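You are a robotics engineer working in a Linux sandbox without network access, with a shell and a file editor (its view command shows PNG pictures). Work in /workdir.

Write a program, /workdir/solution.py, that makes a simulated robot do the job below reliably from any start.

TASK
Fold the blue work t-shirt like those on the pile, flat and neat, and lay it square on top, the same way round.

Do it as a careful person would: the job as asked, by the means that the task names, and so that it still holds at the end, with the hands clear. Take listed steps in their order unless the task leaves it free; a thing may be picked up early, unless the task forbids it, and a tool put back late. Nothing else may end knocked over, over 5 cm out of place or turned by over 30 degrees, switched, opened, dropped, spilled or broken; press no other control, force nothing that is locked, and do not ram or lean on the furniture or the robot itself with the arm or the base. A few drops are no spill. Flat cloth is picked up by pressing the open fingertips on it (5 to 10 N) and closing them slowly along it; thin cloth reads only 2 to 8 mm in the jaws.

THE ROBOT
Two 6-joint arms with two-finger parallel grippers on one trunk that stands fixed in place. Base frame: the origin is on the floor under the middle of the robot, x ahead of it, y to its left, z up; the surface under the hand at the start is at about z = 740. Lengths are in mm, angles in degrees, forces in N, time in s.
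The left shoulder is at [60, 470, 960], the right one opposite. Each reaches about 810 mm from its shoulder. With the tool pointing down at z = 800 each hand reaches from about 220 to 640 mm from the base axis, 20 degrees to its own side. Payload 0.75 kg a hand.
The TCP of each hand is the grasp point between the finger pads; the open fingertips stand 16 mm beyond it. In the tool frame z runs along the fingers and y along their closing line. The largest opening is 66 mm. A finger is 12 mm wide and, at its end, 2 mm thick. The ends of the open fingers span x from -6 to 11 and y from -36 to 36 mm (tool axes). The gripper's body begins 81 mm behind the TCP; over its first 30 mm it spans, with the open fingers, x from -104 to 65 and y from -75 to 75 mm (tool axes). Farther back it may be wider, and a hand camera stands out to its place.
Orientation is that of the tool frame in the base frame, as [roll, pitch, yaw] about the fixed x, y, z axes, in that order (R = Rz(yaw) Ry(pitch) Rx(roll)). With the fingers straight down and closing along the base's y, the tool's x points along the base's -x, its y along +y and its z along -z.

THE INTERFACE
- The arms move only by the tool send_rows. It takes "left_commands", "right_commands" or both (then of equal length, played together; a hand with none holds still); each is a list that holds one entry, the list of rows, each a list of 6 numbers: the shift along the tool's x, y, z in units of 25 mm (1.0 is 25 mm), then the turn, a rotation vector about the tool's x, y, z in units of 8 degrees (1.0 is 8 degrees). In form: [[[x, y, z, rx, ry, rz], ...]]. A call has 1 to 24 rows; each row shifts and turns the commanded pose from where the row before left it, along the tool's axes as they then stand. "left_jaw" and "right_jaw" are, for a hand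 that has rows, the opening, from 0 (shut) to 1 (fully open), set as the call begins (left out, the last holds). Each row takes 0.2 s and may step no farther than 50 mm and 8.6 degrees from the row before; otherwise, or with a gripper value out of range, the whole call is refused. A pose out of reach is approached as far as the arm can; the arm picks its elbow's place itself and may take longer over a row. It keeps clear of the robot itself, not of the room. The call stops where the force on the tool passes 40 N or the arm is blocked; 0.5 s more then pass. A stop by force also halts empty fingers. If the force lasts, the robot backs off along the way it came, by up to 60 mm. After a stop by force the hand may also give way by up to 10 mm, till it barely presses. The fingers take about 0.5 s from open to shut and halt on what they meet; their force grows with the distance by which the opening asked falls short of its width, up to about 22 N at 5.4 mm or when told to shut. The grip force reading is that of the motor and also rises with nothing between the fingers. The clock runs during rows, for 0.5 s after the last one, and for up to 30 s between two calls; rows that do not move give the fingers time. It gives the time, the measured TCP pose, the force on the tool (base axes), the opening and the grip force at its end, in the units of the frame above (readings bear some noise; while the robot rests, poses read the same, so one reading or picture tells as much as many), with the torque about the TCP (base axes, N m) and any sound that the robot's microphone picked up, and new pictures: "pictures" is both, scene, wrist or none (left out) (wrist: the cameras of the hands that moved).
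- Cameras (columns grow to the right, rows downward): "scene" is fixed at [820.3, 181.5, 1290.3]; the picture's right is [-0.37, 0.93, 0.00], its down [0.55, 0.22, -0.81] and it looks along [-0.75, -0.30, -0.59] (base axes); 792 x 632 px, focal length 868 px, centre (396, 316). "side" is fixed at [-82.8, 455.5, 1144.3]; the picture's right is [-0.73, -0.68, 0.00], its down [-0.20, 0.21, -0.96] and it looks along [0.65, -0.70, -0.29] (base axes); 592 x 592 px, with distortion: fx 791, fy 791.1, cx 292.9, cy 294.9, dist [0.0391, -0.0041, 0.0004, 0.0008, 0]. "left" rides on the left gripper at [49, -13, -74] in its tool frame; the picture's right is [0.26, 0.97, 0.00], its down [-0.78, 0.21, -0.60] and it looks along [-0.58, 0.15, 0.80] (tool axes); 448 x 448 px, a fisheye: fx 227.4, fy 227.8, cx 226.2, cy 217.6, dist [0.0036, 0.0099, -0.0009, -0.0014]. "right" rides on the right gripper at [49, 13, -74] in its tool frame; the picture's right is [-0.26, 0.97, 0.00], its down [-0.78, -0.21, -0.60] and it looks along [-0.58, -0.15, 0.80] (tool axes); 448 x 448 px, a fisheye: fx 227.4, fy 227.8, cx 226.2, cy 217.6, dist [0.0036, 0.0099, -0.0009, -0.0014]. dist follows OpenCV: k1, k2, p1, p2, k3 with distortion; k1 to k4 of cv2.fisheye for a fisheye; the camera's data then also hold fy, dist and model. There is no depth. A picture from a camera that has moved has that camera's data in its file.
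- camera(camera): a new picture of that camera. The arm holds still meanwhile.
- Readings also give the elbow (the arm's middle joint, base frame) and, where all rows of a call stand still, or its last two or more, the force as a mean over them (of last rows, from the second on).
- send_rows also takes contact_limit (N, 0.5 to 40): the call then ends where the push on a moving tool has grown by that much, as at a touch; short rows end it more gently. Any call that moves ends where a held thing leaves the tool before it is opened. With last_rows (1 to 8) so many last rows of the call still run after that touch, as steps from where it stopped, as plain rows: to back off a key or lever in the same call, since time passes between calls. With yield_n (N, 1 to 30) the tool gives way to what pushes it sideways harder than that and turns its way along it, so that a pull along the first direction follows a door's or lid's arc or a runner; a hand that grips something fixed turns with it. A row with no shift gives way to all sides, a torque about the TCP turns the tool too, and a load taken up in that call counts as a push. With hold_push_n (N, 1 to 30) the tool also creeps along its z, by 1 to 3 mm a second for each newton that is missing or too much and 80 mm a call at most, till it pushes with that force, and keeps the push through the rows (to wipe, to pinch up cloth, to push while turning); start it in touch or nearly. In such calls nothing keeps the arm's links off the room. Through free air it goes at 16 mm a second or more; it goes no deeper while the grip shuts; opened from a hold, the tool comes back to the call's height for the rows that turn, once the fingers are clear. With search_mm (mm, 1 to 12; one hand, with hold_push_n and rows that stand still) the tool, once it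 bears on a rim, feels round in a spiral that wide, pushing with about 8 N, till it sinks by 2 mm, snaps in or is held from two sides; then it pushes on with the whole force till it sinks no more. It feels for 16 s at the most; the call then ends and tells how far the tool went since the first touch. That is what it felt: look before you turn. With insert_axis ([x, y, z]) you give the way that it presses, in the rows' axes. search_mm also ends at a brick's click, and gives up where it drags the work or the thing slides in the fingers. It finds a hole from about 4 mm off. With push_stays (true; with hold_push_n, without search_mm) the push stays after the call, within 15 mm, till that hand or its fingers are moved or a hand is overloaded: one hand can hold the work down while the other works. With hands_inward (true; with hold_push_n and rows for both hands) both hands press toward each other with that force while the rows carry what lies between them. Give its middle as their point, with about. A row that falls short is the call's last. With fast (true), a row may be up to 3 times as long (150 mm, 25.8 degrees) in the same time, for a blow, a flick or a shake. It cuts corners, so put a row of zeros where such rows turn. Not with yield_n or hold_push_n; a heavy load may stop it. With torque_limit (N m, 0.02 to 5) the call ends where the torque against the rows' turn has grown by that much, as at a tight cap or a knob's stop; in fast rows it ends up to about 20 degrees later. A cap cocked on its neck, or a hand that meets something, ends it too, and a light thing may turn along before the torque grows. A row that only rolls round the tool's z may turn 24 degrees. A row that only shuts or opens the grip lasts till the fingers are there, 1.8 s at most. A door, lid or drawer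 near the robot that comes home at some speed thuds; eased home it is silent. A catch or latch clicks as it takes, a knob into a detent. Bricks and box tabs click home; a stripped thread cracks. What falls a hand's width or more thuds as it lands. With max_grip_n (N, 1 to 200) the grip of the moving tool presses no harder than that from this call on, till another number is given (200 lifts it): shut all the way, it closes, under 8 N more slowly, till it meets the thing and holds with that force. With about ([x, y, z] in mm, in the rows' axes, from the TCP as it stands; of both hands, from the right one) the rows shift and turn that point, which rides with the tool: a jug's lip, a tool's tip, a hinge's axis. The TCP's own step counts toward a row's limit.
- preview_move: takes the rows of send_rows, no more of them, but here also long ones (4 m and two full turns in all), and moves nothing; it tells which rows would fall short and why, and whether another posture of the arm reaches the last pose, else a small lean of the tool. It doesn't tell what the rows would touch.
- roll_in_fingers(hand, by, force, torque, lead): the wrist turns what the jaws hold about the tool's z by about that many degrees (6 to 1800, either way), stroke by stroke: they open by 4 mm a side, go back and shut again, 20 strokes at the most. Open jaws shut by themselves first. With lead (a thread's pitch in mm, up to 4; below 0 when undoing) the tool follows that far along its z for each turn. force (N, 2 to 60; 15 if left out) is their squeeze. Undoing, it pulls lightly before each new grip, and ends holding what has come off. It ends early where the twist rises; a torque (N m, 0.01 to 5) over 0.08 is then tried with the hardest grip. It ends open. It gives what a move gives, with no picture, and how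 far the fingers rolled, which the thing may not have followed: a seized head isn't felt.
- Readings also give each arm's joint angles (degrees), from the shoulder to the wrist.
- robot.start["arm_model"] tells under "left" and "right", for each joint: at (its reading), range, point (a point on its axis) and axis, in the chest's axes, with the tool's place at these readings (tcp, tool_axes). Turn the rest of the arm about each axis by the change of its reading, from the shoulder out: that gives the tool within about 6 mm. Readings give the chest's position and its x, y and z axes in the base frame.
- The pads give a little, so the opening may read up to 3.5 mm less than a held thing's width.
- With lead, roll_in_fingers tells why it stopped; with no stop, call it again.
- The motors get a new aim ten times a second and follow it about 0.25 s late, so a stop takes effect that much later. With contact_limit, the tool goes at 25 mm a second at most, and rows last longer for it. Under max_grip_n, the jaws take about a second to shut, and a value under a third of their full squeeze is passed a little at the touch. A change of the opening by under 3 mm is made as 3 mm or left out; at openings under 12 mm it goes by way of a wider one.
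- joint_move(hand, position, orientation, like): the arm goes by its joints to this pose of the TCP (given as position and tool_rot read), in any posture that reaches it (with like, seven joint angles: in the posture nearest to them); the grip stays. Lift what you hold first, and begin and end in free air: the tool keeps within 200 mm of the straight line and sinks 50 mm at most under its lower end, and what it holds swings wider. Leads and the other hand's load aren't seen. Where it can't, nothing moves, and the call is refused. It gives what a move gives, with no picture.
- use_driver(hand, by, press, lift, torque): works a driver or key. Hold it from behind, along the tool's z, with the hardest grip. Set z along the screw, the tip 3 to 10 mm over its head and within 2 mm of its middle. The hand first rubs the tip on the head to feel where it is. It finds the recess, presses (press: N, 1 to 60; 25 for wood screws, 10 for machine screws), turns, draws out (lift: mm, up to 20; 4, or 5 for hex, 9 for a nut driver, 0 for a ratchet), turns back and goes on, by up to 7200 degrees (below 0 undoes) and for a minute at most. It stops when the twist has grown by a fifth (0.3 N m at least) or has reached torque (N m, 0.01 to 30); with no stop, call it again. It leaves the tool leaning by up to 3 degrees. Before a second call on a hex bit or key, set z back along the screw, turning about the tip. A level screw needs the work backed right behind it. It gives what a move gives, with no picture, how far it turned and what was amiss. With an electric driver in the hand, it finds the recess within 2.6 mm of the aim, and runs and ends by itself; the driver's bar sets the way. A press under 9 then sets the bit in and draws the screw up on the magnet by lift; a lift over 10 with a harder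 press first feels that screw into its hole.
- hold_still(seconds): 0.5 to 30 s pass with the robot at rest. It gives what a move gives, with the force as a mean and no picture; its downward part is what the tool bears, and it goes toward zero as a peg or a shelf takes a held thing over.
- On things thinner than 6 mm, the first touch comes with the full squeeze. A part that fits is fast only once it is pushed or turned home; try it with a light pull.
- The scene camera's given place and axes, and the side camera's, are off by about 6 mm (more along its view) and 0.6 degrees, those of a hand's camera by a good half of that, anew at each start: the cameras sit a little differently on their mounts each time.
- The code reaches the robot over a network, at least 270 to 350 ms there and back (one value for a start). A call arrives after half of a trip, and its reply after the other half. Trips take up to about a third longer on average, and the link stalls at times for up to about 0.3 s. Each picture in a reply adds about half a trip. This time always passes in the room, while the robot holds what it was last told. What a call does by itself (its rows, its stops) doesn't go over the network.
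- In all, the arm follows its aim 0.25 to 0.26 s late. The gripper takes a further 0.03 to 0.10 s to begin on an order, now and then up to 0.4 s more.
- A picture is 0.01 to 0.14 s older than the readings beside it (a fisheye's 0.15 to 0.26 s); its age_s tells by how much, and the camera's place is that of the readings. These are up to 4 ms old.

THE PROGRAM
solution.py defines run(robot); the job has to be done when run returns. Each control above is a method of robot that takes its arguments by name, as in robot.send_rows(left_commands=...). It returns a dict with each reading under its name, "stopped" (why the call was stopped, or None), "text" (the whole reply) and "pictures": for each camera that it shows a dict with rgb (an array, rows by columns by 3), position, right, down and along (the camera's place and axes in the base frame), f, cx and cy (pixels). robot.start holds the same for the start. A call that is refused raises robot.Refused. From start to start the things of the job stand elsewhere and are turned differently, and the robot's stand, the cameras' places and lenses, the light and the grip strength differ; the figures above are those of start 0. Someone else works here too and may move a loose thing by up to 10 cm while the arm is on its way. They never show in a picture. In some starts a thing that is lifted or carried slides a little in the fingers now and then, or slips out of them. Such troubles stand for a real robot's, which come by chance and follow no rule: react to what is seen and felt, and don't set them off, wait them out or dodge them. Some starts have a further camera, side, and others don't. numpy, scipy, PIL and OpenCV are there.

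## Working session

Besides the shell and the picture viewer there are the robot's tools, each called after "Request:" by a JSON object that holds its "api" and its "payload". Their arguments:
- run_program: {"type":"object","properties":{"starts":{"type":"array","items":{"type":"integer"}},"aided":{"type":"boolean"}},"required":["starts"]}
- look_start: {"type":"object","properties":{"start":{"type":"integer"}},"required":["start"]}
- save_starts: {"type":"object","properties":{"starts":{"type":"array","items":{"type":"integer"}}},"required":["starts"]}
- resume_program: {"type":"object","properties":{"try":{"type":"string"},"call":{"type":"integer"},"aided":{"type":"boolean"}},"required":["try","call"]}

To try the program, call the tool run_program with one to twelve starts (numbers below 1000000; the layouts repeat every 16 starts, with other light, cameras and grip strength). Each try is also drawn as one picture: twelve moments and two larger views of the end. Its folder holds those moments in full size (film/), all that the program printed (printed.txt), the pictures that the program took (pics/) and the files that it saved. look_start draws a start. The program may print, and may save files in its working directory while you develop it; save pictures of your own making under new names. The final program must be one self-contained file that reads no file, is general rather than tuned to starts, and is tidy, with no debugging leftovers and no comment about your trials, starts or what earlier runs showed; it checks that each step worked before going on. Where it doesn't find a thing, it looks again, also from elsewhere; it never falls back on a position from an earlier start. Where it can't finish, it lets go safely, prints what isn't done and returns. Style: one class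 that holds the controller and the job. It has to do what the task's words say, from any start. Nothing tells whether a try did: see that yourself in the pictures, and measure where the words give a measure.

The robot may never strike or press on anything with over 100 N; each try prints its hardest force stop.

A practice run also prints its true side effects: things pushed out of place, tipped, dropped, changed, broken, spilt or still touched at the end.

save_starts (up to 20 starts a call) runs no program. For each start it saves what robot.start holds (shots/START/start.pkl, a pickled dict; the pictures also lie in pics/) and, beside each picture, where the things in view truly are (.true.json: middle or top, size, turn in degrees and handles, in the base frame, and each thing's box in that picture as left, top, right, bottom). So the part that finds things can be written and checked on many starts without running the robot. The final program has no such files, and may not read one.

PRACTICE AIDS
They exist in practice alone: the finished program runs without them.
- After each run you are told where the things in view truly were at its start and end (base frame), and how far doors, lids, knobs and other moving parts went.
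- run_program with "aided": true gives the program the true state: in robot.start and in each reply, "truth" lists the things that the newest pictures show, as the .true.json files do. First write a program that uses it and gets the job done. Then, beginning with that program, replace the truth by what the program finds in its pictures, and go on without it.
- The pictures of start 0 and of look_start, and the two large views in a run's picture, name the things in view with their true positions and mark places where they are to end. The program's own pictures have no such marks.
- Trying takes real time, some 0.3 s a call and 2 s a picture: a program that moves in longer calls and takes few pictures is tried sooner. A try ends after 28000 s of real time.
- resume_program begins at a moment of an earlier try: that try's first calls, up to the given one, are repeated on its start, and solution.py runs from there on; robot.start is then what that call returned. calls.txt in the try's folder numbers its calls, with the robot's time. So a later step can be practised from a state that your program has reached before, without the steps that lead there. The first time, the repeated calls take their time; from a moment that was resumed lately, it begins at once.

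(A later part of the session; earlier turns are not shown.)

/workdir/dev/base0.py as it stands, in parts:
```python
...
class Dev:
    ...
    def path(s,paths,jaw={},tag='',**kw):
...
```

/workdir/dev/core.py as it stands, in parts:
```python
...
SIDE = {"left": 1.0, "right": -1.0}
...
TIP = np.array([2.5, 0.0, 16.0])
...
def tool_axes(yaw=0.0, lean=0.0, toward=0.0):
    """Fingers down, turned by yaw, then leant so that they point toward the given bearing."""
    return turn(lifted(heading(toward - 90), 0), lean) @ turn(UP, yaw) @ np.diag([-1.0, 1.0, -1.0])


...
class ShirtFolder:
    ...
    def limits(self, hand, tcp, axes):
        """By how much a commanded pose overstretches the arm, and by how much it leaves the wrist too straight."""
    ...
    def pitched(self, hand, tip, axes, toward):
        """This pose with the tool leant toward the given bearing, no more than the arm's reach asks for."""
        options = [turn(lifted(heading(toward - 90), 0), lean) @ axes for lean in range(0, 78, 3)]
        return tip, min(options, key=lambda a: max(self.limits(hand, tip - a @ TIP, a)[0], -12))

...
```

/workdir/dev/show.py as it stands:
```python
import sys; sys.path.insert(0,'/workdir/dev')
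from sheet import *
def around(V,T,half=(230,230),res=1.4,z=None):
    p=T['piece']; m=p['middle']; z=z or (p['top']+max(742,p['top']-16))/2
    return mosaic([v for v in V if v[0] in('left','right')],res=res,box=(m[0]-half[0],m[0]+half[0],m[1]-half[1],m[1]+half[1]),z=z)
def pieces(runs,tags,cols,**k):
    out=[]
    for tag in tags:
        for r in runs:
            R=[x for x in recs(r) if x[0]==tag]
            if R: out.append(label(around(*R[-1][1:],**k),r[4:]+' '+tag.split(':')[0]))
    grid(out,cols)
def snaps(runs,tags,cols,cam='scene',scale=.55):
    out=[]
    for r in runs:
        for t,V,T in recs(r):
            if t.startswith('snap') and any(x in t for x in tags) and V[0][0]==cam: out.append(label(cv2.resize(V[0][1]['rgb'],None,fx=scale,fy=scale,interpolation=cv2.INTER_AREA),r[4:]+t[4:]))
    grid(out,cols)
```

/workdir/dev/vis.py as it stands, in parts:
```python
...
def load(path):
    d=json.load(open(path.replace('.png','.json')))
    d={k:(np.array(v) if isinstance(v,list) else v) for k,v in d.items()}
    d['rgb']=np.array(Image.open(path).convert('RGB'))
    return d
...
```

View /workdir/tmp/o.jpg

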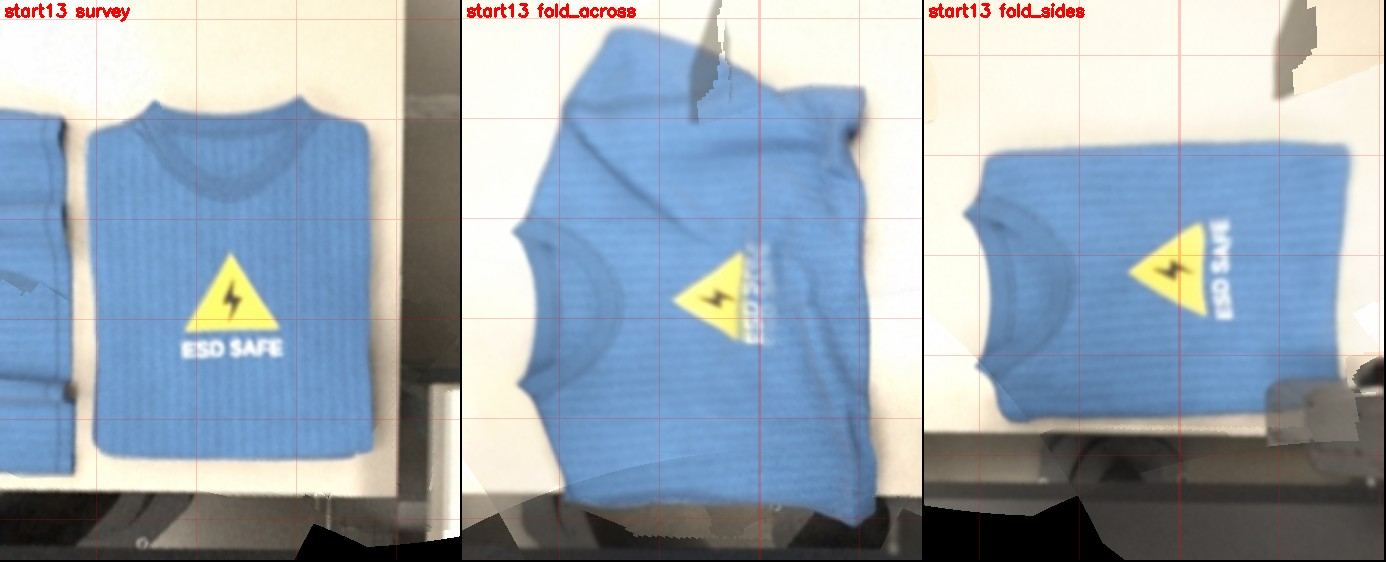

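```bash
cd /workdir; for f in runs/01[1-4]_*/log.txt; do echo == $f; grep -a "NOTE pushed\|FOUND.*:pile" $f | cut -c1-210 | sed 's/np.float64//g'; done | head -70
```

```text
== runs/011_start12/log.txt
FOUND survey:pile mark=[ 527.5 -499.1] top=771.9 ang=2.2 low=-156 high=202 sides=[-141.3  139. ] L=358 W=280 mid=[ 550.5 -497.1] cpu=0.8
== runs/011_start13/log.txt
FOUND survey:pile mark=[ 415.  -435.5] top=769.8 ang=1.2 low=-154 high=204 sides=[-142.1  138.8] L=358 W=281 mid=[ 439.7 -433.3] cpu=0.8
== runs/011_start4/log.txt
FOUND survey:pile mark=[ 493.8 -535.8] top=771.8 ang=-0.4 low=-155 high=202 sides=[-141.6  137.9] L=358 W=280 mid=[ 517.2 -534.2] cpu=0.8
== runs/011_start8/log.txt
FOUND survey:pile mark=[ 430.8 -491.1] top=769.7 ang=-1.2 low=-154 high=203 sides=[-142.7  138.2] L=356 W=281 mid=[ 455.4 -489.4] cpu=0.8
== runs/012_start12/log.txt
FOUND survey:pile mark=[ 527.3 -499.1] top=771.9 ang=2.0 low=-156 high=202 sides=[-141.4  138.8] L=358 W=280 mid=[ 550.5 -497. ] cpu=1.1
FOUND finish:pile mark=[ 528.  -498.3] top=771.8 ang=2.4 low=-156 high=202 sides=[-140.7  138.8] L=358 W=279 mid=[ 550.7 -496.4] cpu=0.3
NOTE pushed {'hand': 'right', 'last': (25, 26), 'slip': (9.0), 'bow': (12.700311348376271), 'expect': array([ 421.1, -104. ]), 'facing': (90.0)}
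FOUND finish/slide_pile:pile mark=[ 426.8 -105.4] top=771.6 ang=-1.0 low=-155 high=204 sides=[-145.7  137. ] L=359 W=283 mid=[ 451.4 -101.5] cpu=0.3
== runs/012_start13/log.txt
FOUND survey:pile mark=[ 414.9 -436.2] top=769.8 ang=0.4 low=-154 high=204 sides=[-142.3  138.2] L=358 W=281 mid=[ 439.8 -434. ] cpu=1.0
FOUND finish:pile mark=[ 415.8 -436.1] top=770.0 ang=1.8 low=-155 high=204 sides=[-140.1  139.4] L=358 W=279 mid=[ 440.2 -435. ] cpu=0.3
NOTE pushed {'hand': 'right', 'last': (22, 23), 'slip': (2.27842883334534), 'bow': (0.0), 'expect': array([421.1, -91. ]), 'facing': (90.0)}
FOUND finish/slide_pile:pile mark=[400.9 -91.4] top=770.1 ang=-1.0 low=-154 high=205 sides=[-132.4  136.5] L=359 W=269 mid=[426.3 -93.9] cpu=0.3
NOTE pushed {'hand': 'left', 'last': (11, 23), 'slip': (4.527153086267264), 'bow': (0.0), 'expect': array([ 411.8, -264.9]), 'facing': (-92.19999999999999)}
FOUND finish/slide_pile:pile mark=[ 396.1 -235.7] top=786.7 ang=-1.6 low=-167 high=215 sides=[-170.8  171.2] L=382 W=342 mid=[ 419.8 -236.6] cpu=0.3
NOTE pushed {'hand': 'right', 'last': (13, 14), 'slip': (1.4982329599816784), 'bow': (0.0), 'expect': array([ 420.8, -435.4]), 'facing': (-90.8)}
FOUND finish/slide_pile:pile mark=[ 378.9 -419.7] top=786.8 ang=-6.0 low=-165 high=215 sides=[-168.7  170.6] L=380 W=339 mid=[ 403.5 -423.3] cpu=0.3
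== runs/012_start4/log.txt
FOUND survey:pile mark=[ 493.6 -536. ] top=771.9 ang=-1.2 low=-156 high=202 sides=[-140.6  137.5] L=358 W=278 mid=[ 517. -535.] cpu=1.0
FOUND finish:pile mark=[ 494.4 -535.2] top=772.0 ang=-0.8 low=-155 high=203 sides=[-139.4  137.7] L=358 W=277 mid=[ 518.9 -534.6] cpu=0.3
NOTE pushed {'hand': 'right', 'last': (28, 29), 'slip': (9.0), 'bow': (6.0774304918695625), 'expect': array([421.1, -92.4]), 'facing': (90.0)}
FOUND finish/slide_pile:pile mark=[420.5 -91.9] top=771.8 ang=1.0 low=-154 high=203 sides=[-140.3  136.4] L=357 W=277 mid=[445.  -89.6] cpu=0.2
NOTE pushed {'hand': 'left', 'last': (10, 29), 'slip': (9.0), 'bow': (4.908396633467117), 'expect': array([ 463.8, -240.1]), 'facing': (-88.02054458478622)}
FOUND finish/slide_pile:pile mark=[ 435.8 -205.2] top=787.5 ang=3.4 low=-172 high=207 sides=[-161.5  171.1] L=379 W=333 mid=[ 453.3 -209. ] cpu=0.3
NOTE pushed {'hand': 'right', 'last': (21, 22), 'slip': (9.0), 'bow': (2.3628920191307445), 'expect': array([ 511.5, -526.1]), 'facing': (-93.6)}
FOUND finish/slide_pile:pile mark=[ 510.6 -492.6] top=787.4 ang=3.2 low=-173 high=205 sides=[-161.1  171.1] L=378 W=332 mid=[ 526.9 -496.7] cpu=0.3
NOTE pushed {'hand': 'right', 'last': (2, 3), 'slip': (-9.0), 'bow': (-0.9516663232161285), 'expect': array([ 523.3, -525.5]), 'facing': (-88.79849927875387)}
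FOUND finish/slide_pile:pile mark=[ 510.4 -502.3] top=787.3 ang=1.2 low=-173 high=206 sides=[-162.1  171.4] L=379 W=334 mid=[ 527.1 -506.6] cpu=0.3
== runs/012_start5/log.txt
FOUND survey:pile mark=[ 481.7 -623.6] top=770.3 ang=-1.4 low=-155 high=205 sides=[-142.2  138. ] L=359 W=280 mid=[ 506.7 -622.1] cpu=1.0
FOUND finish:pile mark=[ 482.5 -623.2] top=770.4 ang=-1.0 low=-155 high=203 sides=[-139.9  138.7] L=358 W=279 mid=[ 506.6 -623.1] cpu=0.3
NOTE pushed {'hand': 'right', 'last': (36, 37), 'slip': (9.0), 'bow': (0.18079178809967117), 'expect': array([421.2, -59.5]), 'facing': (90.0)}
FOUND finish/slide_pile:pile mark=[429.2 -64.7] top=770.5 ang=-1.6 low=-154 high=202 sides=[-99.8 143.6] L=357 W=243 mid=[452.6 -87.3] cpu=0.3
NOTE pushed {'hand': 'right', 'last': (2, 3), 'slip': (9.0), 'bow': (0.8978461862110941), 'expect': array([448.5, -60.2]), 'facing': (90.0)}
FOUND finish/slide_pile:pile mark=[429.3 -48.1] top=770.5 ang=-1.6 low=-154 high=202 sides=[-83.2 145.2] L=356 W=228 mid=[452.7 -79.8] cpu=0.3
== runs/012_start7/log.txt
FOUND survey:pile mark=[ 441.9 -578.5] top=772.9 ang=-1.2 low=-154 high=204 sides=[-140.5  138.2] L=358 W=279 mid=[ 466.9 -578. ] cpu=1.0
FOUND finish:pile mark=[ 443.  -577.4] top=772.6 ang=0.2 low=-154 high=202 sides=[-140.8  138.8] L=356 W=280 mid=[ 466.7 -576.4] cpu=0.3
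NOTE pushed {'hand': 'right', 'last': (31, 32), 'slip': (5.3863060187801555), 'bow': (0.0), 'expect': array([420. , -89.8]), 'facing': (90.0)}
FOUND finish/slide_pile:pile mark=[414.1 -87.2] top=772.3 ang=-2.4 low=-155 high=203 sides=[-145.4  137.9] L=358 W=283 mid=[438.4 -84.4] cpu=0.3
== runs/012_start8/log.txt
FOUND survey:pile mark=[ 430.9 -491.6] top=769.7 ang=-1.0 low=-154 high=203 sides=[-143.3  138.1] L=357 W=281 mid=[ 455.8 -489.5] cpu=1.1
FOUND finish:pile mark=[ 431.2 -491.5] top=769.9 ang=-0.8 low=-154 high=204 sides=[-139.1  138.2] L=358 W=277 mid=[ 456.4 -491.5] cpu=0.3
NOTE pushed {'hand': 'right', 'last': (25, 26), 'slip': (5.602593454668916), 'bow': (0.0), 'expect': array([ 421. , -102.7]), 'facing': (90.0)}
FOUND finish/slide_pile:pile mark=[ 413.8 -102.3] top=770.1 ang=-2.2 low=-154 high=203 sides=[-142.8  140.5] L=358 W=283 mid=[ 438.3 -102.1] cpu=0.3
NOTE pushed {'hand': 'left', 'last': (9, 26), 'slip': (3.957234164947482), 'bow': (0.0), 'expect': array([ 444.8, -237.6]), 'facing': (-91.496)}
FOUND finish/slide_pile:pile mark=[ 430.7 -206.9] top=787.0 ang=3.2 low=-173 high=211 sides=[-163.3  169.4] L=385 W=333 mid=[ 449.9 -208.9] cpu=0.3
NOTE pushed {'hand': 'right', 'last': (18, 19), 'slip': (0.2577499620513799), 'bow': (0.0), 'expect': array([ 457.5, -486.8]), 'facing': (-90.6)}
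FOUND finish/slide_pile:pile mark=[ 439.4 -459.5] top=787.1 ang=-2.8 low=-173 high=211 sides=[-163.3  169.4] L=384 W=333 mid=[ 458.3 -463.4] cpu=0.4
NOTE pushed {'hand': 'right', 'last': (2, 3), 'slip': (0.0011506242091398056), 'bow': (0.0), 'expect': array([ 457.5, -486.8]), 'facing': (-91.16591473917053)}
FOUND finish/slide_pile:pile mark=[ 438.7 -460.3] top=787.2 ang=-2.4 low=-173 high=211 sides=[-162.8  169.2] L=384 W=332 mid=[ 457.6 -464.3] cpu=0.4
NOTE pushed {'hand': 'right', 'last': (2, 3), 'slip': (1.1975610499021898), 'bow': (0.0), 'expect': array([ 457.5, -486.8]), 'facing': (-90.82751615978937)}
FOUND finish/slide_pile:pile mark=[ 438.5 -460.7] top=787.3 ang=-2.8 low=-173 high=210 sides=[-164.5  168.8] L=383 W=333 mid=[ 457.  -463.7] cpu=0.3
== runs/013_start8/log.txt
== runs/014_start12/log.txt
FOUND survey:pile mark=[ 527.2 -498.5] top=772.6 ang=2.2 low=-156 high=200 sides=[-140.4  138.5] L=356 W=279 mid=[ 549.4 -496.7] cpu=0.7
== runs/014_start13/log.txt
FOUND survey:pile mark=[ 414.9 -435.7] top=770.7 ang=1.2 low=-154 high=202 sides=[-140.2  138.2] L=356 W=278 mid=[ 439.1 -434.2] cpu=0.7
== runs/014_start4/log.txt
FOUND survey:pile mark=[ 493.9 -536.1] top=771.7 ang=-0.6 low=-155 high=201 sides=[-140.1  136.7] L=356 W=277 mid=[ 517.3 -534.6] cpu=0.7
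== runs/014_start8/log.txt
FOUND survey:pile mark=[ 430.7 -491.1] top=769.8 ang=-1.2 low=-153 high=203 sides=[-140.4  138.1] L=356 W=279 mid=[ 455.4 -490.5] cpu=0.8
```

```bash
cd /workdir; ls runs/015_start13/film runs/015_start13/pics | head -60; python3 -c "
import sys; sys.path.insert(0,'dev')
from show import *
snaps(['015_start13'],['hung','turning','laid'],5,cam='side',scale=.5)
"
```

```text
runs/015_start13/film:
00_0s.png
01_13s.png
02_24s.png
03_30s.png
04_42s.png
05_49s.png
06_64s.png
07_77s.png
08_83s.png
09_88s.png
10_95s.png
11_103s.png

runs/015_start13/pics:
000_left.json
000_left.png
000_right.json
000_right.png
000_scene.json
000_scene.png
000_side.json
000_side.png
001_left.json
001_left.png
001_right.json
001_right.png
002_left.json
002_left.png
002_right.json
002_right.png
004_left.json
004_left.png
004_right.json
004_right.png
005_left.json
005_left.png
005_right.json
005_right.png
007_left.json
007_left.png
007_right.json
007_right.png
008_right.json
008_right.png
010_right.json
010_right.png
023_scene.json
023_scene.png
024_side.json
024_side.png
027_scene.json
027_scene.png
028_side.json
028_side.png
031_left.json
031_left.png
031_right.json
031_right.png
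033_left.json
```

View /workdir/tmp/o.jpg

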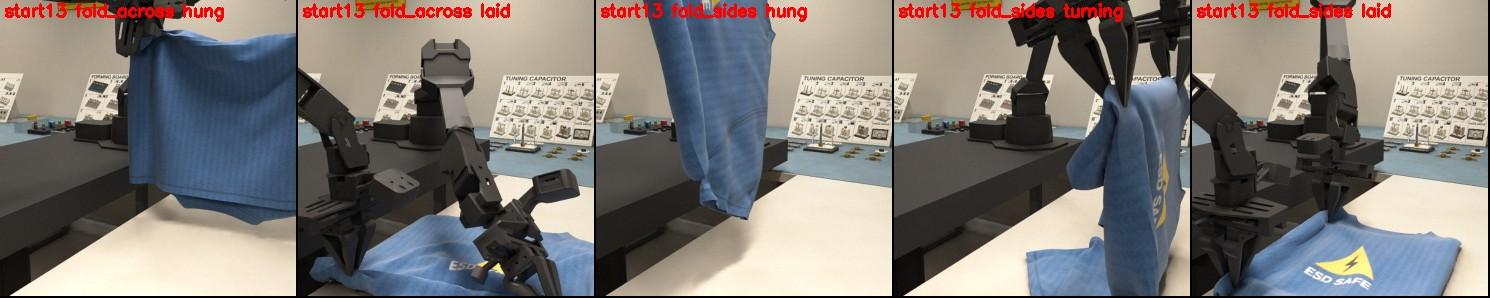

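```bash
cd /workdir; cat > tmp/k.py <<'EOF'
import pickle,numpy as np
src=open('/workdir/dev/core.py').read(); g={}; exec(src,g); globals().update(g)
np.set_printoptions(precision=0,suppress=True)
class R: start=pickle.load(open('/workdir/shots/4/start.pkl','rb'))
f=ShirtFolder(R)
def lim(h,t,a): return np.round(f.limits(h,t-a@TIP,a),0)
print('right pinch: x,y,lean -> stretch,straight')
for x in (265,290):
  for y in (140,160,180):
    print(x,y,[(l,lim('right',np.array([x,y,728.]),tool_axes(90,l,90))[0],lim('right',np.array([x,y,728.]),tool_axes(78,l,78))[0]) for l in (20,25,30)])
print('left pinch')
for x in (265,290):
  for y in (370,410):
    print(x,y,[(l,lim('left',np.array([x,y,728.]),tool_axes(90,l,90)),lim('left',np.array([x,y,825.]),tool_axes(90,l,90))) for l in (15,25,30)])
print('left turning: min y')
for a in (15,25,32):
  for x in (470,490,510):
    best=None
    for y in range(-100,-260,-2):
        t,A=f.pitched('left',np.array([x,y,1050.]),tool_axes(0,a,0),-90)
        if max(lim('left',t,A))<=0: best=y
    print(a,x,best)
print('others')
for h,t in (('right',(250,50,1265)),('right',(250,-170,1060)),('right',(250,95,800)),('left',(485,50,1265)),('left',(485,95,800))):
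    t,A=f.pitched(h,np.array(t,float),tool_axes(0,25,0),-90*SIDE[h]); print(h,t,A[:,2].round(2)*100,lim(h,t,A))
EOF
python3 tmp/k.py | sed 's/np.float64//g;s/array//g'
```

```text
right pinch: x,y,lean -> stretch,straight
265 140 [(20, (-9.0), (-13.0)), (25, (-20.0), (-24.0)), (30, (-28.0), (-31.0))]
265 160 [(20, (11.0), (7.0)), (25, (-5.0), (-9.0)), (30, (-15.0), (-19.0))]
265 180 [(20, (39.0), (39.0)), (25, (18.0), (11.0)), (30, (1.0), (-4.0))]
290 140 [(20, (0.0), (-4.0)), (25, (-13.0), (-17.0)), (30, (-21.0), (-26.0))]
290 160 [(20, (32.0), (20.0)), (25, (5.0), (-1.0)), (30, (-8.0), (-13.0))]
290 180 [(20, (39.0), (39.0)), (25, (41.0), (27.0)), (30, (11.0), (4.0))]
left pinch
265 370 [(15, ([-141.,  -16.]), ([-136.,  -38.])), (25, ([-128.,  -25.]), ([-122.,  -45.])), (30, ([-120.,  -30.]), ([-115.,  -49.]))]
265 410 [(15, ([-146.,  -11.]), ([-141.,  -36.])), (25, ([-133.,  -19.]), ([-129.,  -41.])), (30, ([-125.,  -24.]), ([-123.,  -45.]))]
290 370 [(15, ([-136.,  -18.]), ([-135.,  -39.])), (25, ([-123.,  -26.]), ([-121.,  -45.])), (30, ([-116.,  -31.]), ([-114.,  -49.]))]
290 410 [(15, ([-141.,  -14.]), ([-140.,  -36.])), (25, ([-129.,  -21.]), ([-129.,  -41.])), (30, ([-121.,  -25.]), ([-123.,  -45.]))]
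left turning: min y
15 470 -174
15 490 -156
15 510 -138
25 470 -188
25 490 -174
25 510 -160
32 470 -194
32 490 -152
32 510 -138
others
right [ 250.   50. 1265.] [ 42.  70. -57.] [-13. -53.]
right [ 250. -170. 1060.] [ 42.   0. -91.] [-76. -68.]
right [250.  95. 800.] [ 42.   5. -91.] [-21. -53.]
left [ 485.   50. 1265.] [ 42. -81. -41.] [-13. -39.]
left [485.  95. 800.] [ 42.   0. -91.] [-78. -31.]
```

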